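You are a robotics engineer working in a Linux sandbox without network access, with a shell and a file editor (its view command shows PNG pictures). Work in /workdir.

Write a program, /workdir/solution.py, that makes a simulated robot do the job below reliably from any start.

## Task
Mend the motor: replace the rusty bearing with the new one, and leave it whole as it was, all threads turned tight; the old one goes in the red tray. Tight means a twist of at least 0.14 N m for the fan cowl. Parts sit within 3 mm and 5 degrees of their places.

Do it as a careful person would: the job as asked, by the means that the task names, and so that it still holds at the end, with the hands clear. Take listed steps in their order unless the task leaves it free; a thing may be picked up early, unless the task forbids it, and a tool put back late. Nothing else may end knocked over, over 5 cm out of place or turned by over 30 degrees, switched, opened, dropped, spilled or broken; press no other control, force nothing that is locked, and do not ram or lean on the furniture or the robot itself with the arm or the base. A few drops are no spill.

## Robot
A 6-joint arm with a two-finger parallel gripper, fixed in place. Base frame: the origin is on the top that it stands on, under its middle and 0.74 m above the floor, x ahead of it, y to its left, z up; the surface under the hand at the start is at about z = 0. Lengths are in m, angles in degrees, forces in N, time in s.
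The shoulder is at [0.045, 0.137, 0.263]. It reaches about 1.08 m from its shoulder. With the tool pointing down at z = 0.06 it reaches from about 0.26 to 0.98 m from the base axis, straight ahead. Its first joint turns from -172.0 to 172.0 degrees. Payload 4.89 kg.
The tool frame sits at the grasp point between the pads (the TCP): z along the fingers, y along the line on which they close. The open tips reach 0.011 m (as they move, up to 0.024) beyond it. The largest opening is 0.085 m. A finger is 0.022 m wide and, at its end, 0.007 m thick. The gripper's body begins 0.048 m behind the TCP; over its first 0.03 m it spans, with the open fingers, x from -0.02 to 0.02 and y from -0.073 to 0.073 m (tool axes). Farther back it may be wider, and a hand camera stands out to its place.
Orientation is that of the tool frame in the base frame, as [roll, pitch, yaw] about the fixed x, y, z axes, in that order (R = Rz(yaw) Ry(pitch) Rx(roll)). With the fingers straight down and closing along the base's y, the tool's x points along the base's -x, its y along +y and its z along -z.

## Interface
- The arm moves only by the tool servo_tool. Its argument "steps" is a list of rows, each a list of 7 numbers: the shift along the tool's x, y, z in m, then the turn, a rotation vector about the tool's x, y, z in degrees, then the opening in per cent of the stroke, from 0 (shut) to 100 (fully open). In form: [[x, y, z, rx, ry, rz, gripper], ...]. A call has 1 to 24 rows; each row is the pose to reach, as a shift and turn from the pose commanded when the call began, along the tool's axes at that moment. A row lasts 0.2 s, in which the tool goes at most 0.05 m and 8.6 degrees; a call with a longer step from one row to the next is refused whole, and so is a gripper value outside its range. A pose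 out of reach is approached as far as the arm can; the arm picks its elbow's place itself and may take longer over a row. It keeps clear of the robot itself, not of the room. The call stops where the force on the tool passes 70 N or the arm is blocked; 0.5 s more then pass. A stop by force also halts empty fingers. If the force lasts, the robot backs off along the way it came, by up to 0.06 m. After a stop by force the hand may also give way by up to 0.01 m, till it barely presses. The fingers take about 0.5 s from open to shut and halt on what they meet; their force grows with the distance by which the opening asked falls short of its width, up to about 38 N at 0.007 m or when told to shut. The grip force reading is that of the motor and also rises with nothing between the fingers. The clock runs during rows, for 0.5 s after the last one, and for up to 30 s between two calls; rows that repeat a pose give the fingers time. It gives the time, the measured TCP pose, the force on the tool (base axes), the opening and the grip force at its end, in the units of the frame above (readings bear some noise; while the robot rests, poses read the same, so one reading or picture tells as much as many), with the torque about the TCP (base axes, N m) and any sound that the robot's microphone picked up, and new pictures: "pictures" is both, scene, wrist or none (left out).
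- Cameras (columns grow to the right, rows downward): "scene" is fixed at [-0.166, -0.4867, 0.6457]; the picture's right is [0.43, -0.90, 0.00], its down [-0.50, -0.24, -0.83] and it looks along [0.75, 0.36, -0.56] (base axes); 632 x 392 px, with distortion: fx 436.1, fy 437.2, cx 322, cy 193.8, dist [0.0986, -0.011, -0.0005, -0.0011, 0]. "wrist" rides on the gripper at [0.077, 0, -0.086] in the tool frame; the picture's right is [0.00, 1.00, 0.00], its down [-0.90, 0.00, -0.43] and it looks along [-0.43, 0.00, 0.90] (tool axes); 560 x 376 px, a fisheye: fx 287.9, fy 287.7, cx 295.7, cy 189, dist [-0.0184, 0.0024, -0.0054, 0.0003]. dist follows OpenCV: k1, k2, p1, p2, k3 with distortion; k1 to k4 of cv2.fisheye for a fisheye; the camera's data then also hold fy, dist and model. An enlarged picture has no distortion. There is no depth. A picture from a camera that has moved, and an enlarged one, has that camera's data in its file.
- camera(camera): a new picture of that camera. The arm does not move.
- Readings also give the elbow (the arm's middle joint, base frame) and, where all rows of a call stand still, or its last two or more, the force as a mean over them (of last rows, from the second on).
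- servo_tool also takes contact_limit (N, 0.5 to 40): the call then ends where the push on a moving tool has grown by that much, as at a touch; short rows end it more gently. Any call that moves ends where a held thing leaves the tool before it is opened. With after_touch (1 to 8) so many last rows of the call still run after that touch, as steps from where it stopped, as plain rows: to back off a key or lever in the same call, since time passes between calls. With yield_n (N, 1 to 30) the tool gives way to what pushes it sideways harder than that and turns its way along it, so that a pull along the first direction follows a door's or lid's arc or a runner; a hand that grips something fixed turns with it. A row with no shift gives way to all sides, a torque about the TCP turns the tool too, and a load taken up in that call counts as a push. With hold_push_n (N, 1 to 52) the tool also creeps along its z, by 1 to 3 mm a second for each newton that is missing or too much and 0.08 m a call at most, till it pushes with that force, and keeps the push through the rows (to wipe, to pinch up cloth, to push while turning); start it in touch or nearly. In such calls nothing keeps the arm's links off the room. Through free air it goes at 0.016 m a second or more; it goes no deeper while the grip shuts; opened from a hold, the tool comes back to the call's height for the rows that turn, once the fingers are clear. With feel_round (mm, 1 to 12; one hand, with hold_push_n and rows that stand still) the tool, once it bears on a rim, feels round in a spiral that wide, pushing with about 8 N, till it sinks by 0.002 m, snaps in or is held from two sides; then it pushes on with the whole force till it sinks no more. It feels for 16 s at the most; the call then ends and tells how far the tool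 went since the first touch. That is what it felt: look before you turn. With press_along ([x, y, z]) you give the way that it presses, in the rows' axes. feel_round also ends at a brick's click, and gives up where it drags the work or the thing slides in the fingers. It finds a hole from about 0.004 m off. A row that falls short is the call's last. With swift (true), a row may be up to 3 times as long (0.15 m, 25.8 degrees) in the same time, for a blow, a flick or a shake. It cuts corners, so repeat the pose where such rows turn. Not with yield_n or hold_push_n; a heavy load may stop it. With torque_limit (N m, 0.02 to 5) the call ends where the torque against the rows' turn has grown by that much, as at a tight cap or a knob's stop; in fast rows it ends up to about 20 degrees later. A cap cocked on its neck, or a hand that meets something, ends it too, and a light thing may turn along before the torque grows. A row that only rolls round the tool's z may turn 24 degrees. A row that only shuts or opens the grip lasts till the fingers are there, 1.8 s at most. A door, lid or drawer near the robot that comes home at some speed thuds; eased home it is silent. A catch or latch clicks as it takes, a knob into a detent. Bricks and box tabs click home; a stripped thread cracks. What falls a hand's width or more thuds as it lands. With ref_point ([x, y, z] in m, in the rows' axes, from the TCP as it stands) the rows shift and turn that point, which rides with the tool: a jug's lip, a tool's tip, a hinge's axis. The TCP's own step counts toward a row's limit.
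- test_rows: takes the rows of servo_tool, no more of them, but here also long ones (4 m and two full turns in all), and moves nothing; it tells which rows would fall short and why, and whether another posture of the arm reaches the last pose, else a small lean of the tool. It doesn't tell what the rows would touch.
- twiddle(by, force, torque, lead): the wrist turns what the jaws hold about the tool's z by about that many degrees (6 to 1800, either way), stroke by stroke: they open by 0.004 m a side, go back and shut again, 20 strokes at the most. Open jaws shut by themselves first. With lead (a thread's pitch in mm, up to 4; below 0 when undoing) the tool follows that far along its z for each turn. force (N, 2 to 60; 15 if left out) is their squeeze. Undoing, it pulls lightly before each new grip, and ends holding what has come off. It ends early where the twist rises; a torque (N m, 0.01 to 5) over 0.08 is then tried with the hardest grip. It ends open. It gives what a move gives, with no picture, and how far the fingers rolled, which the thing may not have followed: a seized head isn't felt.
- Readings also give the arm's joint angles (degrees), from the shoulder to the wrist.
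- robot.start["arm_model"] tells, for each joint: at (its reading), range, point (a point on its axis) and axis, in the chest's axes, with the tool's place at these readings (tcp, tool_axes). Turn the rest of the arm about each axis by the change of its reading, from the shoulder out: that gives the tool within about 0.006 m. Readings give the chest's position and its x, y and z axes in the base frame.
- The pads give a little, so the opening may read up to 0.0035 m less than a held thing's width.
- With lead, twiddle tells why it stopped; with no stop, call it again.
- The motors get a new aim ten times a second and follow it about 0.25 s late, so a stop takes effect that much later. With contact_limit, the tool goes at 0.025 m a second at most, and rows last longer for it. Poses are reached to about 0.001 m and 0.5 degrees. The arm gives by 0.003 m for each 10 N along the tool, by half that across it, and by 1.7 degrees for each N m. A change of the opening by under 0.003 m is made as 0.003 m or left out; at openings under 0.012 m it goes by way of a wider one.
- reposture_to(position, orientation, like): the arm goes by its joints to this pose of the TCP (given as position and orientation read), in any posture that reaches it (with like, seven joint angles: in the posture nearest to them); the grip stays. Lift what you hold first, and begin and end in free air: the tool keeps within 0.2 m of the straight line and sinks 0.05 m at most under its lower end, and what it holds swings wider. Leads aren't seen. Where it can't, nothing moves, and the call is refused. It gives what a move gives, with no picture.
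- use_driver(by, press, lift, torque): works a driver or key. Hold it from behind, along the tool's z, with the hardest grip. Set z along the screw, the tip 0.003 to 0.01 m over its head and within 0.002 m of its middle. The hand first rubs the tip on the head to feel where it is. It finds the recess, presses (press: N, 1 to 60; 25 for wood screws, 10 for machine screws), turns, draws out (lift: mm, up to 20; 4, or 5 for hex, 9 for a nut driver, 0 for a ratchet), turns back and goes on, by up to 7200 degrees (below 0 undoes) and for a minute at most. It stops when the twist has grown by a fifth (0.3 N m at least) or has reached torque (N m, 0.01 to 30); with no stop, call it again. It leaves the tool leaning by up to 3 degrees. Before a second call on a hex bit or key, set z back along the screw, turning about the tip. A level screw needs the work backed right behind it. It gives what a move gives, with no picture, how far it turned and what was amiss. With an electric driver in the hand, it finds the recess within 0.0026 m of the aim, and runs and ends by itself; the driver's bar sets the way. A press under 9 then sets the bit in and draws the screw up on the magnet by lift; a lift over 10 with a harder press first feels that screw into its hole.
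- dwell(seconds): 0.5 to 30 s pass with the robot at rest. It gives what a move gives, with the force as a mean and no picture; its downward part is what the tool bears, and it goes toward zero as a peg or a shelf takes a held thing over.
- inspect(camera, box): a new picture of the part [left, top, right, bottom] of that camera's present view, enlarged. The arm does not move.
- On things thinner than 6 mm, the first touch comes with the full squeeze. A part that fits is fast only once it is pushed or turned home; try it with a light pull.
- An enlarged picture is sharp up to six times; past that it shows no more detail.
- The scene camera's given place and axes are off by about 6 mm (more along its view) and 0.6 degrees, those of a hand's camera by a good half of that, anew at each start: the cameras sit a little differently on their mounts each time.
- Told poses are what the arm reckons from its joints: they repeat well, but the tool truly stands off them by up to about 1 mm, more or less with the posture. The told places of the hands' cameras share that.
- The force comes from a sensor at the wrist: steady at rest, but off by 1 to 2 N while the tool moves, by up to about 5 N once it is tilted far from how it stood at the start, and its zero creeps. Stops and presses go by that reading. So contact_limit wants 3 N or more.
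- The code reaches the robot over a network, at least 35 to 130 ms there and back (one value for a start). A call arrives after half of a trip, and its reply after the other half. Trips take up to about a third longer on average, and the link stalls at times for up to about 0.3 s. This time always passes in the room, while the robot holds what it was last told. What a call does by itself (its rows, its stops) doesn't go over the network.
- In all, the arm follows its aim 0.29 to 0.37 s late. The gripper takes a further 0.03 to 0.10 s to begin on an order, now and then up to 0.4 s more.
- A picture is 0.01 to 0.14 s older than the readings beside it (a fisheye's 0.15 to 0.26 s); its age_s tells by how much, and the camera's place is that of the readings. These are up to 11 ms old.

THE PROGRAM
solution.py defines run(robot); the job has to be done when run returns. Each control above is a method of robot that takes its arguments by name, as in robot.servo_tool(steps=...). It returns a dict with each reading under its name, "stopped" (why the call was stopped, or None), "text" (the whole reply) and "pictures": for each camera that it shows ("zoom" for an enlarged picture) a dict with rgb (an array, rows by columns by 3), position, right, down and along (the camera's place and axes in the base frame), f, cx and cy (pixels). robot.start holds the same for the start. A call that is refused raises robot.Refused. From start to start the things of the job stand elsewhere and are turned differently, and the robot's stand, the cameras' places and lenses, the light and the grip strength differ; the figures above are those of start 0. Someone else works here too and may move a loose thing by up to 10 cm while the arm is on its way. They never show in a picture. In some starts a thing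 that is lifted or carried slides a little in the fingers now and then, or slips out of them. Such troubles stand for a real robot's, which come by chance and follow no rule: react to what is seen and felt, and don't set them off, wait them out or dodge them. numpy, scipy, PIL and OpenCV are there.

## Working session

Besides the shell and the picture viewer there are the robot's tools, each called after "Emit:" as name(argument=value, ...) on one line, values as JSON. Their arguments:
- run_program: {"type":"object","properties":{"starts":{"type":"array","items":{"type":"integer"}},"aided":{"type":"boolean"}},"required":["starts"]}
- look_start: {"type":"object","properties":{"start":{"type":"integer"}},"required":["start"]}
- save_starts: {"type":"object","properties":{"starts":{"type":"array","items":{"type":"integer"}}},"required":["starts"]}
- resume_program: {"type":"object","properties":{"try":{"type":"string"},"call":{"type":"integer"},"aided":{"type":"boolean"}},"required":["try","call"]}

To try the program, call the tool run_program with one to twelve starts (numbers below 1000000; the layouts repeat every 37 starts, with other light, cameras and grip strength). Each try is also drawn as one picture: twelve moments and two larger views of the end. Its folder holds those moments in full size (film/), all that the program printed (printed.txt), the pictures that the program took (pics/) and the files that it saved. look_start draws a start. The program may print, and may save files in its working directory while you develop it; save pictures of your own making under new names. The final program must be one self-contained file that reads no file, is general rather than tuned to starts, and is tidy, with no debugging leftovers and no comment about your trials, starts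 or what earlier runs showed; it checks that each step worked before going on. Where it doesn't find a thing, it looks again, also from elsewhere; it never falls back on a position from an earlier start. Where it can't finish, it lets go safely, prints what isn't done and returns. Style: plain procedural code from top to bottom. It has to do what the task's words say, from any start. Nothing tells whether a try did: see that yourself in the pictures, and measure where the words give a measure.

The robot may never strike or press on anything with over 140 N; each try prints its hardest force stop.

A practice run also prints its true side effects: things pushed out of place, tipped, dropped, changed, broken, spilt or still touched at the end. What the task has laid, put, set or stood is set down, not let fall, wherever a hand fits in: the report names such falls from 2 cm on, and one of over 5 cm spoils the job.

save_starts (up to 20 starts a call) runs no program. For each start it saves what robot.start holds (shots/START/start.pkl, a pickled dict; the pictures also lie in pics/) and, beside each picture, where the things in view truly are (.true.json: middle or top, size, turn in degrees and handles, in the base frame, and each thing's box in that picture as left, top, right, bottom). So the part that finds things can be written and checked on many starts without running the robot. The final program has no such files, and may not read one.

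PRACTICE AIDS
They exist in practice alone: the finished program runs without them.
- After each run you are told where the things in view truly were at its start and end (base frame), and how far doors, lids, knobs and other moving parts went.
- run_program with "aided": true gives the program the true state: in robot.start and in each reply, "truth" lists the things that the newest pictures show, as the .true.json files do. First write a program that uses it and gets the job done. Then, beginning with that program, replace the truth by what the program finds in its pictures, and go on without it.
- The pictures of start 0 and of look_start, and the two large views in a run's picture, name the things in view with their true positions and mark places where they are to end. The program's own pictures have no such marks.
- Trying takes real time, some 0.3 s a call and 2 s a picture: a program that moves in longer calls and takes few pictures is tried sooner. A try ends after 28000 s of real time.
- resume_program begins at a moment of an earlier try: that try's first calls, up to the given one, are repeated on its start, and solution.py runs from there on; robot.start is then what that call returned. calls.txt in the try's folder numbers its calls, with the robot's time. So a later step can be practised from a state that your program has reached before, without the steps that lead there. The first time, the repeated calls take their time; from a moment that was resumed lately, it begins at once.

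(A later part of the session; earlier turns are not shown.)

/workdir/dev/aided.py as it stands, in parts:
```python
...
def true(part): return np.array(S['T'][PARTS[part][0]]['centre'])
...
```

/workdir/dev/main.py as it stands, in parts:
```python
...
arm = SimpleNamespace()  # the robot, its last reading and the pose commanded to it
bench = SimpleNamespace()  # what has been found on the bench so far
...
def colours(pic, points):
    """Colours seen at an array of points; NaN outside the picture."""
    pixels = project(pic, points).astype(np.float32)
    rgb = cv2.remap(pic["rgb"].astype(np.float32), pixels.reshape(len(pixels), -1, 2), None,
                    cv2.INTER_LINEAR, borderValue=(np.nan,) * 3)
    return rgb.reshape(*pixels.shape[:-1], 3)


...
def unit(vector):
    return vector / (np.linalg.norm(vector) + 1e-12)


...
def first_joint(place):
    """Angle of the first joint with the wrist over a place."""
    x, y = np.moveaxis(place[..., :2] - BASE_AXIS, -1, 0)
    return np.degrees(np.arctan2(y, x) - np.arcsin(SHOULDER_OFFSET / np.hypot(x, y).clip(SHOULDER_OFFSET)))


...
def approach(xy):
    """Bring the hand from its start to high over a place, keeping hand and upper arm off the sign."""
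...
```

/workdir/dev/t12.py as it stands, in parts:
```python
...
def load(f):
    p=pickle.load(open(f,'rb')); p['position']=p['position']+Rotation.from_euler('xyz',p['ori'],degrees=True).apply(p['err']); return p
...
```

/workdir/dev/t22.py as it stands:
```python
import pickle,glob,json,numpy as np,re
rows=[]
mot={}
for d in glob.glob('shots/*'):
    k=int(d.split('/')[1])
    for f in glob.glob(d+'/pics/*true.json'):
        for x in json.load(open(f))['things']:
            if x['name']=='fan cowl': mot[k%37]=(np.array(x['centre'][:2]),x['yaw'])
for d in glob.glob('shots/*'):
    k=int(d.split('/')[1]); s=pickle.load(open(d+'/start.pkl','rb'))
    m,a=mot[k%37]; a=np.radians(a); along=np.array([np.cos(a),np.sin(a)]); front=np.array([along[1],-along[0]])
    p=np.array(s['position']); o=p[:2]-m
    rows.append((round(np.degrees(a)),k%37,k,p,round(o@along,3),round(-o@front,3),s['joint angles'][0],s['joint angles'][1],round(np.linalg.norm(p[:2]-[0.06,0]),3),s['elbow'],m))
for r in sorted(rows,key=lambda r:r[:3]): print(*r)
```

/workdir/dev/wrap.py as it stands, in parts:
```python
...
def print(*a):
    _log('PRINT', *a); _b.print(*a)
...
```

```bash
cd /workdir/dev; python -c "print([k%37 for k in (1000,1030,1036,1064)])"; cat > t24.py <<'E'
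import pickle, json, numpy as np, cv2, glob
from main import project, colours
mot={}
for d in glob.glob('../shots/*'):
    k=int(d.split('/')[-1])
    for f in glob.glob(d+'/pics/*true.json'):
        for x in json.load(open(f))['things']:
            if x['name']=='fan cowl': mot[k%37]=(np.array(x['centre'][:2]),x['yaw'])
pickle.dump(mot,open('mot.pkl','wb'))
bs=np.arange(0.30,0.55,0.005); zs=np.arange(0.30,0.70,0.005); al=np.arange(-0.6,0.6,0.02)
B,Z,A=np.meshgrid(bs,zs,al,indexing='ij')
hit=np.zeros(B.shape[:2]); tot=np.zeros(B.shape[:2])
for d in glob.glob('../shots/*'):
    k=int(d.split('/')[-1]); s=pickle.load(open(d+'/start.pkl','rb')); pic=s['pictures']['scene']
    m,a=mot[k%37]; a=np.radians(a); along=np.array([np.cos(a),np.sin(a),0]); back=np.array([-along[1],along[0],0])
    P=np.r_[m,0]+A[...,None]*along+B[...,None]*back+Z[...,None]*np.array([0,0,1])
    c=colours(pic,P); r,g,b=np.moveaxis(c,-1,0)
    teal=(r<0.62*g)&(b>1.08*g)&(g>50)
    seen=~np.isnan(r)
    hit+=(teal&seen).sum(-1); tot+=seen.sum(-1)
f=hit/np.maximum(tot,1)
np.set_printoptions(linewidth=250)
print('    ',' '.join(f'{b:.2f}'[1:] for b in bs[::2]))
for j in range(len(zs)-1,-1,-2): print(f'{zs[j]:.3f}',' '.join(f'{100*x:3.0f}' for x in f[::2,j]),int(tot[20,j]))
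E
python t24.py
```

```text
[1, 31, 0, 28]
     .30 .31 .32 .33 .34 .35 .36 .37 .38 .39 .40 .41 .42 .43 .44 .45 .46 .47 .48 .49 .50 .51 .52 .53 .54 .55
0.695   0   0   0   0   0   0   0   0   0   0   0   0   0   0   0   0   0   0   0   0   0   0   0   0   0   0 0
0.685   0   0   0   0   0   0   0   0   0   0   0   0   0   0   0   0   0   0   0   0   0   0   0   0   0   0 0
0.675   0   0   0   0   0   0   0   0   0   0   0   0   0   0   0   0   0   0   0   0   0   0   0   0   0   0 0
0.665   0   0   0   0   0   0   0   0   0   0   0   0   0   0   0   0   0   0   0   0   0   0   0   0   0   0 0
0.655   0   0   0   0   0   0   0   0   0   0   0   0   0   0   0   0   0   0   0   0   0   0   0   0   0   0 2
0.645   0   0   0   0   0   0   0   0   0   0   0   0   0   0   0   0   0   0   0   0   0   0   0   0   0   0 4
0.635   0   0   0   0   0   0   0   0   0   0   0   0   0   0   0   0   0   0   0   0   0   0   0   0   0   0 9
0.625  11   0   0   0   0   0   0   0   0   0   0   0   0   0   0   0   0   0   0   0   0   0   0   0   0   0 13
0.615  10  10   0   0   0   0   0   0   0   0   0   0   0   0   0   0   0   0   0   0   0   0   0   0   0   0 26
0.605   9   8   9   0   0   0   0   0   0   0   0   0   0   0   0   0   0   0   0   0   0   0   0   0   0   0 42
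0.595  24  24   7   8   0   0   0   0   0   0   0   0   0   0   0   0   0   0   0   0   0   0   0   0   0   0 60
0.585  27  22  24  17   7   1   1   1   0   0   0   0   0   0   0   0   0   0   0   0   0   0   0   0   0   0 84
0.575  27  24  24  23  21   7   2   2   1   2   1   0   0   0   0   0   0   0   0   0   0   0   0   0   0   0 121
0.565  44  34  24  23  24  22  18   7   2   3   2   2   2   2   1   1   0   0   0   0   0   0   0   0   0   0 180
0.555  49  53  46  33  25  23  23  18  13   2   2   3   3   2   3   3   3   4   1   1   2   0   0   0   0   0 236
0.545  52  52  52  50  48  35  25  22  20  17   3   2   2   2   2   4   4   3   3   4   3   2   3   2   0   0 310
0.535  58  57  55  57  54  51  46  38  27  20  15  12   5   3   2   3   3   3   4   4   4   5   5   3   3   4 381
0.525  55  60  63  61  59  61  58  50  50  38  28  19  13   7   5   3   2   3   3   3   2   2   3   5   5   5 451
0.515  52  52  51  59  66  60  62  63  65  57  50  39  28  18  13   6   4   3   2   4   4   4   3   2   4   4 526
0.505  50  54  51  46  55  60  65  59  64  71  67  62  56  42  25  20  16   6   6   3   3   3   3   4   4   3 609
0.495  47  49  54  54  51  51  56  56  59  60  67  73  70  66  58  46  28  22  14   8   6   5   5   3   3   3 698
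0.485  38  43  49  51  61  57  49  52  54  54  55  60  68  76  71  66  62  45  34  27  15  16  10   6   5   5 813
0.475  25  36  39  44  52  55  57  56  54  54  52  53  53  59  66  76  72  69  62  49  41  28  21  19  15  10 937
0.465  18  23  28  38  42  46  54  64  61  59  55  49  52  53  54  58  65  71  70  65  63  52  41  32  27  24 1091
0.455  11  14  18  22  27  39  47  51  60  65  62  60  56  52  48  49  54  58  65  70  67  63  60  51  41  34 1256
0.445   6   7   8  10  14  21  27  37  48  55  65  69  65  61  57  51  49  49  55  60  62  64  64  62  59  55 1454
0.435   3   3   4   6   7   7   9  14  23  33  47  58  69  72  68  63  59  55  52  51  55  58  61  64  62  57 1665
0.425   3   3   3   3   3   3   5   6   7   9  17  27  42  59  69  69  68  64  63  60  57  55  53  60  62  61 1886
0.415   3   3   2   3   3   3   3   3   3   4   5   8  14  22  40  52  63  65  66  63  62  61  60  62  58  61 2117
0.405   2   3   3   3   3   3   3   3   3   3   3   3   3   5  12  24  34  48  54  57  59  62  59  61  64  61 2355
0.395   2   2   2   2   2   3   3   3   3   3   3   3   3   3   3   5  12  21  34  44  49  49  53  55  56  60 2589
0.385   2   2   2   2   2   3   2   3   3   3   3   3   3   3   3   3   3   6  14  22  31  38  45  45  47  48 2822
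0.375   2   2   2   2   2   2   2   2   3   3   3   3   3   3   3   3   3   3   4   8  13  23  30  37  38  39 3040
0.365   2   2   2   2   2   2   2   2   2   2   3   3   3   3   3   3   3   3   3   4   5   9  14  23  30  33 3250
0.355   2   2   2   2   2   2   2   2   2   2   2   2   3   3   3   3   3   3   3   3   4   4   6  10  14  23 3450
0.345   2   2   2   2   2   2   2   2   2   2   2   2   2   3   3   3   3   3   3   3   3   4   3   5   7  11 3626
0.335   2   2   2   2   2   2   2   2   2   2   2   2   2   2   3   3   3   3   3   3   3   3   4   4   5   5 3795
0.325   2   2   2   2   2   2   2   2   2   2   2   2   2   2   2   2   3   3   3   3   3   3   3   4   4   4 3965
0.315   2   2   2   2   2   2   2   2   2   2   2   2   2   2   2   2   2   2   3   3   3   3   3   3   4   4 4112
0.305   2   2   2   1   2   2   2   2   2   2   2   2   2   2   2   2   2   2   2   2   3   3   3   3   3   4 4256
```

```bash
cd /workdir; python dev/t22.py | awk '{ if ($3>=1000) print }' | cut -c1-150; cd dev; cat > t25.py <<'E'
import pickle, json, numpy as np, cv2, glob
from main import project, colours
mot=pickle.load(open('mot.pkl','rb'))
bs=np.arange(0.36,0.52,0.005); zs=np.arange(0.36,0.58,0.005); al=np.arange(-0.5,0.5,0.01)
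B,Z,A=np.meshgrid(bs,zs,al,indexing='ij')
miss=np.zeros(B.shape[:2]); tot=np.zeros(B.shape[:2])
for cam in ('scene','wrist'):
  miss[:]=0; tot[:]=0
  for d in glob.glob('../shots/*'):
    k=int(d.split('/')[-1]); s=pickle.load(open(d+'/start.pkl','rb')); pic=s['pictures'][cam]
    m,a=mot[k%37]; a=np.radians(a); along=np.array([np.cos(a),np.sin(a),0]); back=np.array([-along[1],along[0],0])
    P=np.r_[m,0]+A[...,None]*along+B[...,None]*back+Z[...,None]*np.array([0,0,1])
    c=colours(pic,P); r,g,b=np.moveaxis(c,-1,0)
    teal=(r<0.62*g)&(b>1.08*g)&(g>40)
    seen=~np.isnan(r)&(c.max(-1)>40)
    if cam=='wrist' and teal.sum()>500:
        f=(teal&seen).sum(-1)/np.maximum(seen.sum(-1),1)
        print(k,s['position'],[(round(bs[i],2),*( [round(zs[f[i]>0.5].min(),3),round(zs[f[i]>0.5].max(),3)] if (f[i]>0.5).any() else [])) for i in (10,14,18,22)])
E
python t25.py | sed 's/np.float64//g'
```

```text
-180 11 1010 [ 0.5438 -0.1213  0.3747] 0.006 -0.164 -29.7 -0.7 0.499 [0.059, 0.0092, 0.688] [ 0.55  -0.285]
-180 11 1047 [0.6    0.0946 0.4263] -0.05 -0.38 -4.2 5.4 0.548 [0.1011, 0.0041, 0.6861] [ 0.55  -0.285]
-180 15 1014 [ 0.5747 -0.1193  0.4017] -0.025 -0.166 -27.7 2.9 0.528 [0.0819, -0.004, 0.6868] [ 0.55  -0.285]
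-180 15 1051 [ 0.3301 -0.4867  0.4142] 0.22 0.202 -74.9 6.6 0.557 [0.0789, -0.0451, 0.685] [ 0.55  -0.285]
-180 16 1015 [ 0.4416 -0.2623  0.3842] 0.108 -0.023 -51.3 -5.9 0.463 [0.0379, 0.0389, 0.686] [ 0.55  -0.285]
-180 16 1052 [ 0.3245 -0.3208  0.3958] 0.226 0.036 -69.2 -13.1 0.416 [0.0319, 0.0921, 0.6771] [ 0.55  -0.285]
-180 21 1020 [0.6194 0.1378 0.3371] -0.019 -0.373 0.4 11.1 0.576 [0.1411, 0.008, 0.6801] [ 0.6   -0.235]
-180 21 1057 [ 0.2333 -0.384   0.3713] 0.367 0.149 -84.2 -11.8 0.421 [0.0581, 0.0881, 0.6791] [ 0.6   -0.235]
-45 6 1005 [ 0.0464 -0.4383  0.375 ] -0.207 -0.212 -109.6 -9.3 0.439 [0.09, 0.063, 0.6819] [ 0.343 -0.435]
-45 6 1042 [ 0.0116 -0.4606  0.3772] -0.216 -0.252 -112.8 -5.8 0.463 [0.0828, 0.037, 0.686] [ 0.343 -0.435]
-45 14 1013 [-0.1288 -0.765   0.3489] -0.05 -0.517 -113.7 42.1 0.788 [-0.0481, -0.264, 0.5781] [ 0.272 -0.435]
-45 14 1050 [ 0.1961 -0.3944  0.3392] -0.082 -0.025 -89.7 -11.4 0.417 [0.067, 0.0841, 0.68] [ 0.272 -0.435]
-45 18 1017 [ 0.278  -0.4534  0.4131] -0.033 -0.059 -79.8 -0.8 0.503 [0.066, 0.0068, 0.6881] [ 0.343 -0.435]
-45 18 1054 [ 0.3466 -0.2933  0.4168] -0.098 0.103 -64.7 -14.2 0.41 [0.0219, 0.0972, 0.675] [ 0.343 -0.435]
-45 24 1023 [ 0.3229 -0.5036  0.3469] 0.034 -0.063 -76.1 9.6 0.568 [0.0838, -0.0669, 0.682] [ 0.343 -0.435]
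-45 24 1060 [ 0.4215 -0.4696  0.3711] 0.08 0.031 -65.5 12.3 0.593 [0.104, -0.0799, 0.6778] [ 0.343 -0.435]
-45 25 1024 [ 0.1761 -0.4443  0.3936] -0.061 -0.074 -92.3 -6.7 0.459 [0.069, 0.0491, 0.6848] [ 0.272 -0.435]
-45 25 1061 [ 0.0398 -0.5265  0.3429] -0.099 -0.229 -106.9 4.2 0.527 [0.058, -0.032, 0.687] [ 0.272 -0.435]
0 0 1036 [0.4749 0.0911 0.3637] -0.075 0.256 -6.0 -11.1 0.425 [-0.0211, 0.016, 0.6798] [ 0.55  -0.165]
0 1 1000 [ 0.1891 -0.4941  0.3466] -0.361 -0.279 -90.6 1.9 0.511 [0.0669, -0.0141, 0.688] [ 0.55  -0.215]
0 1 1037 [0.5187 0.0305 0.3196] -0.031 0.246 -13.2 -4.3 0.46 [0.0301, 0.0138, 0.6869] [ 0.55  -0.215]
0 2 1001 [ 0.5543 -0.2595  0.3754] 0.004 -0.145 -41.6 7.5 0.558 [0.1062, -0.032, 0.684] [ 0.55  -0.115]
0 2 1038 [ 0.4171 -0.236   0.4109] -0.133 -0.121 -51.7 -11.5 0.428 [0.0131, 0.0711, 0.6801] [ 0.55  -0.115]
0 3 1002 [0.6207 0.1073 0.3532] 0.171 0.322 -2.7 9.8 0.571 [0.133, 0.0039, 0.6821] [ 0.45  -0.215]
0 3 1039 [ 0.6388 -0.1007  0.3509] 0.189 0.114 -23.1 12.1 0.587 [0.145, -0.029, 0.6791] [ 0.45  -0.215]
0 5 1004 [0.5321 0.4471 0.3533] 0.032 0.662 31.5 20.6 0.65 [0.184, 0.084, 0.6609] [ 0.5   -0.215]
0 5 1041 [0.5325 0.4468 0.3529] 0.032 0.662 31.5 20.6 0.65 [0.184, 0.0839, 0.661] [ 0.5   -0.215]
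0 8 1007 [ 0.4757 -0.3457  0.321 ] 0.026 -0.131 -54.1 6.9 0.541 [0.0959, -0.0369, 0.6849] [ 0.45  -0.215]
0 8 1044 [0.5436 0.135  0.4138] 0.094 0.35 0.1 -0.9 0.502 [0.0528, 0.007, 0.6878] [ 0.45  -0.215]
0 9 1008 [0.3508 0.1657 0.3881] -0.249 0.331 6.1 -25.8 0.335 [-0.1251, -0.0129, 0.6461] [ 0.6   -0.165]
0 9 1045 [ 0.3481 -0.3603  0.3858] -0.252 -0.195 -68.2 -6.2 0.461 [0.049, 0.045, 0.6858] [ 0.6   -0.165]
0 10 1009 [0.5488 0.1391 0.3463] -0.051 0.304 0.6 1.5 0.508 [0.071, 0.007, 0.688] [ 0.6   -0.165]
0 10 1046 [0.5049 0.0502 0.3614] -0.095 0.215 -11.0 -7.7 0.448 [0.0049, 0.0181, 0.6839] [ 0.6   -0.165]
0 12 1011 [ 0.3753 -0.3626  0.398 ] -0.175 -0.248 -65.2 -3.7 0.481 [0.0551, 0.0279, 0.687] [ 0.55  -0.115]
0 12 1048 [ 0.4516 -0.1743  0.4045] -0.098 -0.059 -42.2 -11.3 0.429 [0.0029, 0.061, 0.68] [ 0.55  -0.115]
0 13 1012 [ 0.4001 -0.4061  0.4289] -0.1 -0.191 -64.7 2.8 0.53 [0.075, -0.0159, 0.688] [ 0.5   -0.215]
0 13 1049 [ 0.2337 -0.5944  0.3807] -0.266 -0.379 -86.2 15.8 0.619 [0.0751, -0.115, 0.6719] [ 0.5   -0.215]
0 17 1016 [ 0.3732 -0.5118  0.3461] -0.177 -0.347 -71.4 14.0 0.6 [0.099, -0.0949, 0.6749] [ 0.55  -0.165]
0 17 1053 [ 0.4108 -0.1572  0.356 ] -0.139 0.008 -44.5 -17.2 0.384 [-0.0251, 0.0931, 0.6688] [ 0.55  -0.165]
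0 19 1018 [ 0.4448 -0.2936  0.4287] -0.155 -0.229 -53.4 -3.6 0.484 [0.0497, 0.0249, 0.687] [ 0.6   -0.065]
0 19 1055 [ 0.3548 -0.3826  0.4131] -0.245 -0.318 -68.5 -3.6 0.483 [0.0571, 0.028, 0.687] [ 0.6   -0.065]
0 20 1019 [ 0.5211 -0.1133  0.4013] -0.029 0.002 -30.2 -4.6 0.475 [0.0338, 0.0229, 0.687] [ 0.55  -0.115]
0 20 1056 [ 0.2581 -0.3621  0.4269] -0.292 -0.247 -80.3 -13.8 0.413 [0.0501, 0.1011, 0.6761] [ 0.55  -0.115]
0 22 1021 [0.4318 0.1964 0.3478] -0.068 0.361 9.3 -11.2 0.42 [-0.0228, -0.0059, 0.6798] [ 0.5   -0.165]
0 22 1058 [ 0.5895 -0.0574  0.3528] 0.09 0.108 -20.8 4.6 0.533 [0.0951, -0.0059, 0.6871] [ 0.5   -0.165]
0 23 1022 [ 0.6135 -0.1865  0.3271] 0.164 0.028 -31.9 12.5 0.584 [0.1419, -0.0431, 0.6781] [ 0.45  -0.215]
0 23 1059 [ 0.3875 -0.2288  0.3383] -0.062 -0.014 -54.5 -14.2 0.4 [0.005, 0.0889, 0.6749] [ 0.45  -0.215]
0 28 1027 [0.4068 0.1588 0.3762] -0.143 0.274 4.0 -18.1 0.381 [-0.0719, -0.0019, 0.6671] [ 0.55  -0.115]
0 28 1064 [ 0.6016 -0.0175  0.3532] 0.052 0.098 -16.2 5.9 0.542 [0.1042, -0.0049, 0.686] [ 0.55  -0.115]
0 29 1028 [0.5712 0.0593 0.3295] -0.029 0.224 -8.5 3.0 0.515 [0.0831, 0.0039, 0.6869] [ 0.6   -0.165]
0 30 1029 [0.3484 0.1707 0.3398] -0.252 0.336 7.1 -24.9 0.335 [-0.1191, -0.0149, 0.648] [ 0.6   -0.165]
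0 31 1030 [ 0.2645 -0.4794  0.3833] -0.236 -0.264 -81.8 2.2 0.521 [0.069, -0.0151, 0.688] [ 0.5   -0.215]
90 4 1003 [-0.0805 -0.7703  0.4288] -0.169 0.347 -110.2 43.4 0.783 [-0.034, -0.277, 0.5721] [ 0.266 -0.601]
90 4 1040 [-0.0436 -0.5574  0.3289] 0.044 0.31 -114.2 10.1 0.567 [0.036, -0.0709, 0.6812] [ 0.266 -0.601]
90 7 1006 [ 0.2768 -0.4928  0.3202] 0.107 -0.112 -80.7 6.6 0.538 [0.0751, -0.047, 0.6851] [ 0.165 -0.6  ]
90 7 1043 [ 0.2426 -0.4283  0.3919] 0.172 -0.078 -83.7 -5.7 0.466 [0.062, 0.0428, 0.6861] [ 0.165 -0.6  ]
90 26 1025 [ 0.4981 -0.2503  0.3302] 0.3 -0.282 -45.2 1.6 0.505 [0.074, -0.0039, 0.6879] [ 0.216 -0.55 ]
90 26 1062 [-0.0795 -0.7715  0.3701] -0.221 0.296 -110.1 41.5 0.784 [-0.0301, -0.2669, 0.5809] [ 0.216 -0.55 ]
90 27 1026 [ 0.3984 -0.381   0.3947] 0.219 -0.133 -63.7 0.4 0.51 [0.0679, 0.0001, 0.6881] [ 0.265 -0.6  ]
90 27 1063 [0.6274 0.0558 0.348 ] 0.656 -0.362 -7.9 9.9 0.57 [0.1331, -0.004, 0.682] [ 0.265 -0.6  ]
27 [-0.2367, -0.7379, 0.4295] [((0.41), (0.39), (0.445)), ((0.43), (0.405), (0.45)), ((0.45), (0.42), (0.46)), ((0.47), (0.435), (0.47))]
300 [-0.0917, -0.7693, 0.4291] [((0.41),), ((0.43),), ((0.45), (0.36), (0.42)), ((0.47),)]
1003 [-0.0805, -0.7703, 0.4288] [((0.41),), ((0.43), (0.445), (0.49)), ((0.45), (0.38), (0.445)), ((0.47), (0.36), (0.39))]
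1044 [0.5436, 0.135, 0.4138] [((0.41), (0.45), (0.46)), ((0.43), (0.435), (0.46)), ((0.45), (0.42), (0.435)), ((0.47), (0.4), (0.425))]
18 [0.4829, -0.159, 0.4169] [((0.41), (0.43), (0.445)), ((0.43), (0.42), (0.435)), ((0.45), (0.415), (0.43)), ((0.47), (0.405), (0.425))]
47 [0.3482, 0.1718, 0.3885] [((0.41), (0.43), (0.445)), ((0.43), (0.42), (0.435)), ((0.45), (0.405), (0.425)), ((0.47), (0.395), (0.42))]
45 [0.5906, 0.0252, 0.4246] [((0.41), (0.425), (0.435)), ((0.43), (0.415), (0.425)), ((0.45), (0.405), (0.42)), ((0.47), (0.395), (0.41))]
101 [-0.1307, -0.764, 0.4286] [((0.41), (0.36), (0.485)), ((0.43), (0.36), (0.495)), ((0.45), (0.385), (0.505)), ((0.47), (0.5), (0.51))]
```

```bash
cd /workdir/dev; cat > t26.py <<'E'
import pickle, json, numpy as np, cv2, glob
from main import project, colours
mot=pickle.load(open('mot.pkl','rb'))
xs=np.arange(-0.2,0.05,0.01); ys=np.arange(-0.25,0.0,0.01); zs=np.arange(0.15,0.3,0.02)
X,Y,Z=np.meshgrid(xs,ys,zs,indexing='ij'); P=np.stack([X,Y,Z],-1)
hit=np.zeros(X.shape[:2]); tot=hit.copy()
pics=[]
for d in glob.glob('../shots/*'):
    k=int(d.split('/')[-1]); s=pickle.load(open(d+'/start.pkl','rb')); pic=s['pictures']['scene']; pics.append((k,pic))
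    c=colours(pic,P); r,g,b=np.moveaxis(c,-1,0); seen=~np.isnan(r)
    hit+=((b>1.12*g)&(r>0.6*g)&(b<115)&seen).sum(-1); tot+=seen.sum(-1)
f=hit/np.maximum(tot,1)
print('     ',' '.join(f'{100*x:3.0f}' for x in xs))
for j in range(len(ys)-1,-1,-1): print(f'{ys[j]:.2f}',' '.join(f'{100*x:3.0f}' for x in f[:,j]))
# posts
al=np.arange(-1.0,1.0,0.01); zs=np.arange(0.05,0.7,0.05)
A,Z=np.meshgrid(al,zs,indexing='ij'); hit=np.zeros(A.shape); tot=hit.copy()
for k,pic in pics:
    m,a=mot[k%37]; a=np.radians(a); along=np.array([np.cos(a),np.sin(a),0]); back=np.array([-along[1],along[0],0])
    c=colours(pic,np.r_[m,0]+A[...,None]*along+0.44*back+Z[...,None]*np.array([0,0,1])); r,g,b=np.moveaxis(c,-1,0); seen=~np.isnan(r)
    hit+=(r>0.85*b)&(g>130)&seen; tot+=seen
f=hit/np.maximum(tot,1)
for i in range(len(al)):
    if abs(al[i])>0.4 and f[i,:6].mean()>0.25: print(round(al[i],2),(100*f[i]).round(),tot[i])
E
python t26.py
```

```text
      -20 -19 -18 -17 -16 -15 -14 -13 -12 -11 -10  -9  -8  -7  -6  -5  -4  -3  -2  -1   0   1   2   3   4
-0.01  18  18  18  16  17  17  15  14  13  11   7   6   4   3   4   3   4   6   6   8   9  11  12  10  12
-0.02  18  18  18  21  17  18  17  14  13  11   8   7   3   4   4   3   3   5   7   6   9  10  12  12  12
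-0.03  16  21  20  21  18  18  18  17  14  13   9   7   6   4   5   3   3   3   7   6   5   8  10  13  12
-0.04  13  16  23  21  22  19  18  18  14  13  12   8   6   3   5   4   3   3   5   6   4   8   9  11  12
-0.05  14  16  20  24  22  23  21  22  17  14  11   9   6   5   5   4   4   4   5   5   4   6   6  10  11
-0.06  14  15  16  20  24  25  25  21  19  15  13  11   7   4   4   4   5   5   5   4   4   5   7   8   9
-0.07  18  16  17  19  22  27  26  24  22  17  13  12   8   5   3   2   4   4   5   3   4   5   7   7   8
-0.08  21  19  19  20  22  24  29  28  26  17  15  12   8   5   3   4   4   4   4   3   4   4   7   7  10
-0.09  23  22  23  24  23  24  27  30  31  24  17  12  12   6   4   5   4   4   3   3   4   4   6   7   9
-0.10  25  25  25  25  27  29  29  29  35  30  20  15  11   8   5   4   4   3   3   4   4   3   5   7   8
-0.11  36  34  28  28  29  33  33  34  33  36  30  18  12   9   5   5   3   3   3   4   4   5   7   8  10
-0.12  35  38  37  36  35  37  37  38  38  38  36  26  14  11   5   7   4   5   6   7   7   8   8  10  12
-0.13  32  34  36  39  39  40  45  46  46  46  41  38  27  17   8   8   8   9   9  10  10  13  13  14  16
-0.14  29  30  33  36  38  41  47  55  57  61  56  51  45  30  18  12  12  14  13  13  13  14  14  16  16
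-0.15  25  28  32  33  36  39  43  53  65  74  73  69  66  48  35  19  14  13  13  14  15  15  16  16  14
-0.16  16  19  27  31  33  41  44  53  65  74  81  80  78  70  57  36  26  20  18  16  15  14  12  12  11
-0.17  12  14  20  24  33  36  40  44  53  68  80  83  83  80  69  58  46  30  23  20  16  14  12  11  10
-0.18  14  15  16  17  19  24  31  35  40  55  71  81  83  83  74  61  53  40  31  27  20  15  14  14  13
-0.19  15  15  16  16  15  17  17  22  26  38  51  61  73  79  72  64  52  47  39  34  29  25  18  16  16
-0.20  13  13  12  11  13  14  13  12  12  19  27  39  53  62  65  59  52  47  44  38  33  30  26  23  18
-0.21  10  10  10  10   7   8   7   7   6   7  16  27  29  40  46  52  48  46  43  39  36  34  30  28  25
-0.22   7   7   7   6   6   4   3   4   3   3   8  14  23  27  32  38  38  39  40  38  37  32  29  27  26
-0.23   5   4   3   4   4   2   3   1   3   1   3  11  16  22  25  31  31  31  29  30  34  34  30  27  26
-0.24   4   3   3   3   3   3   3   2   1   1   2   9  13  18  20  25  25  25  27  24  23  25  26  27  26
-0.25   2   3   3   4   2   1   1   1   1   1   2   5  11  14  19  21  20  23  22  21  19  21  21  21  23
-0.86 [ 14.  16.  21.  35.  40.  43.  33. 100.   0.   0.   0.   0.   0.] [49. 45. 39. 31. 20. 14.  9.  1.  0.  0.  0.  0.  0.]
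-0.85 [18. 16. 25. 35. 45. 50. 50. 50.  0.  0.  0.  0.  0.] [49. 45. 40. 31. 20. 14. 10.  2.  0.  0.  0.  0.  0.]
-0.84 [22. 24. 28. 42. 55. 57. 60. 50.  0.  0.  0.  0.  0.] [49. 45. 40. 31. 20. 14. 10.  2.  0.  0.  0.  0.  0.]
-0.83 [16. 22. 28. 41. 52. 67. 60. 50.  0.  0.  0.  0.  0.] [49. 45. 40. 32. 21. 15. 10.  2.  0.  0.  0.  0.  0.]
-0.82 [12. 18. 22. 28. 48. 40. 40. 50.  0.  0.  0.  0.  0.] [49. 45. 40. 32. 21. 15. 10.  2.  0.  0.  0.  0.  0.]
-0.68 [22. 16. 20. 32. 47. 32. 42.  0.  0.  0.  0.  0.  0.] [55. 49. 45. 40. 32. 19. 12.  5.  1.  0.  0.  0.  0.]
-0.67 [29. 22. 22. 30. 44. 42. 50. 40.  0.  0.  0.  0.  0.] [56. 50. 46. 40. 32. 19. 12.  5.  1.  0.  0.  0.  0.]
-0.66 [25. 22. 27. 30. 47. 45. 58.  0.  0.  0.  0.  0.  0.] [56. 51. 49. 40. 32. 20. 12.  5.  1.  0.  0.  0.  0.]
-0.65 [22. 22. 22. 25. 44. 40. 50.  0.  0.  0.  0.  0.  0.] [59. 51. 49. 40. 32. 20. 12.  5.  1.  0.  0.  0.  0.]
0.6 [ 34.  28.  29.  19.  28.  32.  36. 100.   0.   0.   0.   0.   0.] [53. 46. 42. 36. 32. 25. 11.  1.  0.  0.  0.  0.  0.]
0.61 [ 40.  39.  36.  31.  34.  46.  45. 100.   0.   0.   0.   0.   0.] [52. 46. 42. 35. 32. 24. 11.  1.  0.  0.  0.  0.  0.]
0.62 [ 40.  48.  45.  46.  48.  57.  70. 100.   0.   0.   0.   0.   0.] [52. 46. 42. 35. 31. 23. 10.  1.  0.  0.  0.  0.  0.]
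0.63 [ 56.  59.  57.  57.  61.  65.  70. 100.   0.   0.   0.   0.   0.] [52. 46. 42. 35. 31. 23. 10.  1.  0.  0.  0.  0.  0.]
0.64 [ 59.  65.  68.  74.  65.  70.  67. 100.   0.   0.   0.   0.   0.] [51. 46. 41. 35. 31. 23.  9.  1.  0.  0.  0.  0.  0.]
0.65 [ 67.  73.  76.  77.  68.  68.  86. 100.   0.   0.   0.   0.   0.] [49. 45. 41. 35. 31. 22.  7.  1.  0.  0.  0.  0.  0.]
0.66 [ 61.  73.  70.  65.  57.  59.  71. 100.   0.   0.   0.   0.   0.] [49. 44. 40. 34. 30. 22.  7.  1.  0.  0.  0.  0.  0.]
0.67 [ 57.  52.  53.  50.  43.  48.  57. 100.   0.   0.   0.   0.   0.] [47. 44. 38. 34. 30. 21.  7.  1.  0.  0.  0.  0.  0.]
0.68 [ 45.  39.  39.  29.  27.  33.  43. 100.   0.   0.   0.   0.   0.] [47. 44. 38. 34. 30. 21.  7.  1.  0.  0.  0.  0.  0.]
0.69 [ 32.  30.  32.  24.  21.  30.  43. 100.   0.   0.   0.   0.   0.] [47. 44. 38. 34. 29. 20.  7.  1.  0.  0.  0.  0.  0.]
```

```bash
cd /workdir/dev; cat > clear.py <<'E'
import pickle, glob, numpy as np
from scipy.spatial.transform import Rotation as R
mot=pickle.load(open('/workdir/dev/mot.pkl','rb'))
AM=pickle.load(open('/workdir/shots/27/start.pkl','rb'))['arm_model']
I=[0,1,3,4,5,6]; Z0=np.array([0,0,0.2631])
PT=np.array(AM['point'])[I]+Z0; AX=np.array(AM['axis'])[I]; AX/=np.linalg.norm(AX,axis=1)[:,None]; Q0=np.array(AM['at'])[I]
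TCP=np.array(AM['tcp'])+Z0; TA=R.from_matrix(np.array(AM['tool_axes']).T)
lat=AX[1]; S=[]
def seg(link,name,a,b,r):
    for t in np.linspace(0,1,max(2,int(np.linalg.norm(b-a)/0.02)+1)): S.append((link,name,a+t*(b-a),r))
seg(1,'upper',PT[1],PT[2]+0.131*lat,0.05); seg(1,'elbowU',PT[2]+0.07*lat,PT[2]+0.14*lat,0.06)
seg(2,'elbowF',PT[2],PT[2]+0.06*lat,0.058); seg(2,'fore',PT[2],PT[3],0.04); seg(2,'w1',PT[3]-0.02*lat,PT[3]+0.06*lat,0.04)
seg(3,'w2',PT[4]+0.02*AX[4],PT[4]-0.05*AX[4],0.04)
top=PT[5]+[0,0,0.1]; seg(4,'w3',top+[0,0,0.02],PT[5],0.04)
T=lambda v:TCP+TA.apply(v)
seg(5,'hand',PT[5],T([0,0,-0.08]),0.038); seg(5,'knuckle',T([0,-0.055,-0.055]),T([0,0.055,-0.055]),0.02)
for s in (1,-1): seg(5,'finger',T([0,s*0.055,-0.04]),T([0,s*0.046,0.0]),0.012)
seg(5,'camera',T([0.077,0,-0.1]),T([0.085,0,-0.115]),0.022)
LK=np.array([s[0] for s in S]); NM=np.array([s[1] for s in S]); SP=np.array([s[2] for s in S]); SR=np.array([s[3] for s in S])
def rot(a,t):
    K=np.array([[0,-a[2],a[1]],[a[2],0,-a[0]],[-a[1],a[0],0]]); return np.eye(3)+np.sin(t)*K+(1-np.cos(t))*K@K
def fk(q,pts=False):
    M=np.eye(3); p=np.zeros(3); J=[]; out=SP.copy()
    for i in range(6):
        a=M@AX[i]; c=M@PT[i]+p; J.append((a,c))
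        D=rot(a,np.radians(q[i]-Q0[i])); M=D@M; p=D@(p-c)+c
        if pts: out[LK==i]=SP[LK==i]@M.T+p
    if pts: return out
    t=M@TCP+p
    return t,M@TA.as_matrix(),np.array([np.r_[np.cross(a,t-c),a] for a,c in J]).T
def ik(q,p,turn):
    q=q.copy(); Mt=turn.as_matrix()
    for _ in range(40):
        t,M,J=fk(q); e=np.r_[p-t,R.from_matrix(Mt@M.T).as_rotvec()]
        if np.abs(e).max()<2e-4: return q
        d=np.degrees(np.linalg.solve(J.T@J+1e-5*np.eye(6),J.T@e)); q+=d/max(1,np.abs(d).max()/15)
    return None
def frame(lay):
    m,a=mot[lay]; a=np.radians(a); al=np.array([np.cos(a),np.sin(a)]); return m,al,np.array([-al[1],al[0]])
def box(P,lo,hi):
    d=np.maximum(lo-P,P-hi); return np.linalg.norm(np.maximum(d,0),axis=1)+np.minimum(d.max(1),0)
def gaps(q,lay):
    m,al,bk=frame(lay); P=fk(q,True); L=np.c_[(P[:,:2]-m)@al,(P[:,:2]-m)@bk,P[:,2]]
    out={}
    for n,d in (('sign',box(L,np.array([-0.67,0.435,0.41]),np.array([0.65,0.455,0.50]))),
                ('post',np.minimum(np.hypot(L[:,0]-0.65,L[:,1]-0.445),np.hypot(L[:,0]+0.67,L[:,1]-0.445))-0.02),
                ('mast',np.hypot(P[:,0]+0.08,P[:,1]+0.17)-0.022)):
        d=d-SR; out[n]=(d.min(),NM[d.argmin()])
    return out
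def follow(q,lay,way):
    p,M,_=fk(q); turn=R.from_matrix(M); first=gaps(q,lay); worst={n:(*v,-1) for n,v in first.items()}; qs=[q]
    for k,(p2,t2) in enumerate(way):
        t2=turn if t2 is None else t2; p2=np.array(p2); sw=(turn.inv()*t2).as_rotvec()
        n=int(max(np.linalg.norm(p2-p)/0.02,np.linalg.norm(sw)/0.1))+1
        for s in np.arange(1,n+1)/n:
            q=ik(q,p+s*(p2-p),turn*R.from_rotvec(s*sw))
            if q is None or q[2]<3: return first,None,qs
            qs.append(q)
            for nm,v in gaps(q,lay).items():
                if v[0]<worst[nm][0]: worst[nm]=(*v,k)
        p,turn=p2,t2
    return first,worst,np.array(qs)
def starts():
    for d in sorted(glob.glob('/workdir/shots/*'),key=lambda d:int(d.split('/')[-1])):
        k=int(d.split('/')[-1]); s=pickle.load(open(d+'/start.pkl','rb'))
        yield k,k%37,np.array(s['joint angles'])[I]
E
cat > t27.py <<'E'
import sys,importlib,numpy as np,clear as C
from scipy.spatial.transform import Rotation as R
M=importlib.import_module(sys.argv[1])
def plan(q,lay):
    m,al,bk=C.frame(lay); tray=m-0.24*al-0.025*bk
    p,T,_=C.fk(q); M.arm.place=p; M.arm.turn=R.from_matrix(T); M.arm.least_angle=M.MAST_ANGLE; M.arm.reading={'joint angles':list(q)}
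    M.bench.along=M.unit(m-tray); M.bench.front=np.array([M.bench.along[1],-M.bench.along[0]]); M.bench.motor=m
    way=[]
    def move(place=None,turn=None,**k):
        place=M.arm.place if place is None else np.array(place,float); turn=M.arm.turn if turn is None else turn
        way.append((place,turn)); M.arm.place,M.arm.turn=place,turn; return False
    M.move=move; M.approach(m); return way
def show(k,lay,q,lim):
    first,worst,qs=C.follow(q,lay,plan(q,lay)); p=C.fk(q)[0]; m,al,bk=C.frame(lay)
    tag=f'{k} lay {lay} yaw {C.mot[lay][1]} p {p.round(2)} b {(p[:2]-m)@bk:.2f} j {q[:2].round()}'
    if worst is None: print(tag,'REACH'); return -1
    bad=[f'{n}: {first[n][0]:.3f} -> {w[0]:.3f} {w[1]} leg {w[2]}' for n,w in worst.items() if w[0]<lim and (w[0]<first[n][0]-0.002 or len(sys.argv)>3)]
    if np.abs(qs[:,5]).max()>172: bad.append('j6')
    if bad: print(tag,bad)
    return len(bad)
if sys.argv[2]=='real':
    for k,lay,q in C.starts(): show(k,lay,q,0.025)
else:
    rng=np.random.default_rng(1); down=R.from_euler('xyz',[180,0,180],degrees=True); n=0; nb=0
    while n<int(sys.argv[2]):
        lay=rng.choice(sorted(C.mot)); az=rng.uniform(-115,50); r=rng.uniform(0.33,0.8)
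        p=np.array([0.06+r*np.cos(np.radians(az)),r*np.sin(np.radians(az)),rng.uniform(0.29,0.43)])
        m,al,bk=C.frame(lay)
        if (p[:2]-m)@bk<0.25 and az>-90: continue
        j1=M.first_joint(p); q=C.ik(np.array([j1,10,90,100,90,j1]),p,down)
        if q is None or q[2]<20 or min(v[0] for v in C.gaps(q,lay).values())<0.002: continue
        n+=1; nb+=show(n,lay,q,0.004)!=0
    print(nb,'of',n)
E
python t27.py main real 1 | sed 's/np.str_//g'
```

```text
0 lay 0 yaw 0.0 p [0.35 0.17 0.37] b 0.33 j [  6. -26.] ['sign: 0.028 -> 0.017 knuckle leg 0']
5 lay 5 yaw 0.0 p [0.53 0.45 0.35] b 0.66 j [32. 21.] ['sign: 0.005 -> 0.005 upper leg -1']
8 lay 8 yaw 0.0 p [ 0.4  -0.17  0.35] b 0.04 j [-47. -17.] ['sign: 0.021 -> 0.021 upper leg -1']
10 lay 10 yaw 0.0 p [0.43 0.19 0.34] b 0.35 j [  8. -11.] ['sign: 0.011 -> 0.008 knuckle leg 0']
27 lay 27 yaw 90.0 p [-0.24 -0.74  0.43] b 0.50 j [-122.   47.] REACH
40 lay 3 yaw 0.0 p [0.51 0.09 0.41] b 0.30 j [-6. -7.] ['sign: 0.030 -> 0.025 upper leg 1']
42 lay 5 yaw 0.0 p [0.53 0.45 0.35] b 0.66 j [32. 21.] ['sign: 0.005 -> 0.005 upper leg -1']
47 lay 10 yaw 0.0 p [0.35 0.17 0.39] b 0.34 j [  7. -26.] ['sign: 0.023 -> 0.013 knuckle leg 0']
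51 lay 14 yaw -45.0 p [-0.23 -0.74  0.43] b -0.57 j [-121.   47.] ['mast: 0.020 -> -0.026 elbowF leg 1']
63 lay 26 yaw 90.0 p [-0.11 -0.77  0.35] b 0.32 j [-112.   42.] ['sign: 0.006 -> 0.006 camera leg -1', 'mast: 0.023 -> 0.009 elbowF leg 1']
101 lay 27 yaw 90.0 p [-0.13 -0.76  0.43] b 0.40 j [-114.   44.] ['sign: 0.002 -> 0.001 camera leg 1', 'mast: 0.028 -> 0.009 elbowF leg 1']
137 lay 26 yaw 90.0 p [-0.01 -0.59  0.38] b 0.23 j [-110.   13.] ['mast: 0.019 -> 0.019 fore leg -1']
300 lay 4 yaw 90.0 p [-0.09 -0.77  0.43] b 0.36 j [-111.   44.] ['sign: 0.006 -> 0.006 camera leg -1', 'mast: 0.034 -> 0.018 elbowF leg 1']
303 lay 7 yaw 90.0 p [-0.12 -0.77  0.3 ] b 0.29 j [-113.   42.] ['mast: 0.021 -> 0.008 elbowF leg 1']
1003 lay 4 yaw 90.0 p [-0.08 -0.77  0.43] b 0.35 j [-110.   43.] ['sign: 0.010 -> 0.010 camera leg -1', 'mast: 0.036 -> 0.021 elbowF leg 1']
1004 lay 5 yaw 0.0 p [0.53 0.45 0.35] b 0.66 j [32. 21.] ['sign: 0.005 -> 0.005 upper leg -1']
1005 lay 6 yaw -45.0 p [ 0.05 -0.44  0.38] b -0.21 j [-110.   -9.] ['mast: 0.020 -> 0.020 fore leg -1']
1008 lay 9 yaw 0.0 p [0.35 0.17 0.39] b 0.33 j [  6. -26.] ['sign: 0.029 -> 0.018 knuckle leg 0']
1013 lay 14 yaw -45.0 p [-0.13 -0.77  0.35] b -0.52 j [-114.   42.] ['mast: 0.019 -> -0.001 elbowF leg 1']
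1021 lay 22 yaw 0.0 p [0.43 0.2  0.35] b 0.36 j [  9. -11.] ['sign: -0.000 -> -0.003 knuckle leg 0']
1029 lay 30 yaw 0.0 p [0.35 0.17 0.34] b 0.34 j [  7. -25.] ['sign: 0.027 -> 0.016 knuckle leg 0']
1040 lay 4 yaw 90.0 p [-0.04 -0.56  0.33] b 0.31 j [-114.   10.] ['sign: 0.018 -> 0.018 camera leg -1', 'mast: 0.003 -> 0.003 fore leg -1']
1041 lay 5 yaw 0.0 p [0.53 0.45 0.35] b 0.66 j [32. 21.] ['sign: 0.005 -> 0.005 upper leg -1']
1042 lay 6 yaw -45.0 p [ 0.01 -0.46  0.38] b -0.25 j [-113.   -6.] ['mast: 0.009 -> 0.009 fore leg -1']
1044 lay 8 yaw 0.0 p [0.54 0.13 0.41] b 0.35 j [ 0. -1.] ['sign: 0.010 -> 0.010 knuckle leg -1']
1062 lay 26 yaw 90.0 p [-0.08 -0.77  0.37] b 0.30 j [-110.   42.] ['mast: 0.029 -> 0.015 elbowF leg 1']
```

```bash
cd /workdir; grep -l "leant" runs/*/log.txt | while read f; do echo $f $(grep -m1 "leant" $f | sed 's/ o=.*j6=/ j6=/' | cut -c1-220); done; ls -d runs/*start51 runs/*start47 runs/*start10 runs/*start0; grep approach runs/*start51/log.txt | cut -c1-250; for d in runs/*/; do [ -f $d/log.txt ] && grep -m1 "find_motor>approach" $d/log.txt | grep -E "p=\[-" | sed "s|^|$d|" | cut -c1-120; done
```

```text
runs/012_start3/log.txt [go] t=131.1 p=[0.3001, -0.3857, 0.2101] o=[-179.9, 0.2, 136.5] F=[-0.3, 0.0, 0.2] M=[0.0, -0.02, 0.0] w=0.046 gf=47.4 ['the upper arm leant on something, up to 17 N']
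runs/014_start5/log.txt 3 find_motor>approach t=12.2 p=[0.53, 0.4355, 0.5688] j6=30.6 the upper arm leant on something, up to 82 N | hardest press of base, trunk or arm so far: 82 N | stops so far: 1 | stopped in row 12: the arm was blocked (up
runs/016_start40/log.txt 32 park>free_spot>go_over t=125.5 p=[0.477, -0.4438, 0.2302] j6=-150.1 the upper arm leant on something, up to 7 N
runs/017_start77/log.txt 34 t=145.5 p=[0.3466, -0.4079, 0.1926] j6=-175.3 out of reach, approached as far as the arm can: row 6 (row 6: joint 6 at its end (1 is at the shoulder); short by 0.021 m and 1.0 | the upper arm leant on something, up
runs/036_start116/log.txt 28 search_bench>look_around>go_over t=99.1 p=[0.7244, -0.2749, 0.0722] j6=-129.0 the upper arm leant on something, up to 6 N
runs/045_start114/log.txt 47 park>set_down>lower t=169.4 p=[0.4445, -0.4831, 0.0422] j6=-149.9 the upper arm leant on something, up to 5 N | stopped in row 17: the force on the tool changed by as much as was asked; the commanded pose now lies on
runs/045_start116/log.txt 29 search_bench>look_around>go_over t=100.2 p=[0.7249, -0.2757, 0.0728] j6=-129.1 the upper arm leant on something, up to 7 N
runs/045_start151/log.txt 44 park>set_down>lower t=167.6 p=[0.4504, -0.4834, 0.0408] j6=-150.0 the upper arm leant on something, up to 6 N | stopped in row 18: the force on the tool changed by as much as was asked; the commanded pose now lies on
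runs/046_start114/log.txt 51 park>set_down>lower t=174.1 p=[0.448, -0.4832, 0.0417] j6=-150.0 the upper arm leant on something, up to 6 N | stopped in row 17: the force on the tool changed by as much as was asked; the commanded pose now lies on t
runs/046_start116/log.txt 28 search_bench>look_around>go_over t=98.9 p=[0.7251, -0.2753, 0.0722] j6=-128.9 the upper arm leant on something, up to 6 N
runs/047_start153/log.txt 29 search_bench>look_around>go_over t=96.1 p=[0.7235, -0.2799, 0.0738] j6=-130.6 the upper arm leant on something, up to 6 N
runs/049_start190/log.txt 49 park>set_down>lower t=197.9 p=[0.6489, -0.4073, 0.0408] j6=-142.5 j1=-45.5 j2=47.8 the upper arm leant on something, up to 5 N | stopped in row 18: the force on the tool changed by as much as was asked; the commanded
runs/052_start27/log.txt 2 find_motor>approach t=2.7 p=[-0.2625, -0.7406, 0.4398] j6=-123.1 j1=-123.2 j2=51.2 the forearm leant on something, up to 81 N | hardest press of base, trunk or arm so far: 81 N | stops so far: 1 | stopped in row 4: the
runs/002_start0
runs/003_start0
runs/004_start0
runs/005_start0
runs/006_start0
runs/007_start0
runs/008_start0
runs/009_start0
runs/010_start0
runs/012_start10
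runs/015_start0
runs/015_start10
runs/016_start47
runs/018_start0
runs/019_start10
runs/034_start10
runs/035_start0
runs/035_start10
runs/049_start62/2 find_motor>approach t=2.0 p=[-0.0307, -0.585, 0.3225] o=[179.9, 0.1, -180.0] F=[0.0, 0.0, 0.0] Mz=0.0
runs/052_start101/2 find_motor>approach t=2.0 p=[-0.1311, -0.764, 0.4285] o=[180.0, 0.1, 179.9] F=[0.1, -0.2, -0.1] Mz=0
runs/052_start27/2 find_motor>approach t=2.7 p=[-0.2625, -0.7406, 0.4398] o=[-179.1, -0.4, -180.0] F=[0.2, 0.0, -0.2] Mzls: cannot access 'runs/*start51': No such file or directory
grep: runs/*start51/log.txt: No such file or directory
```

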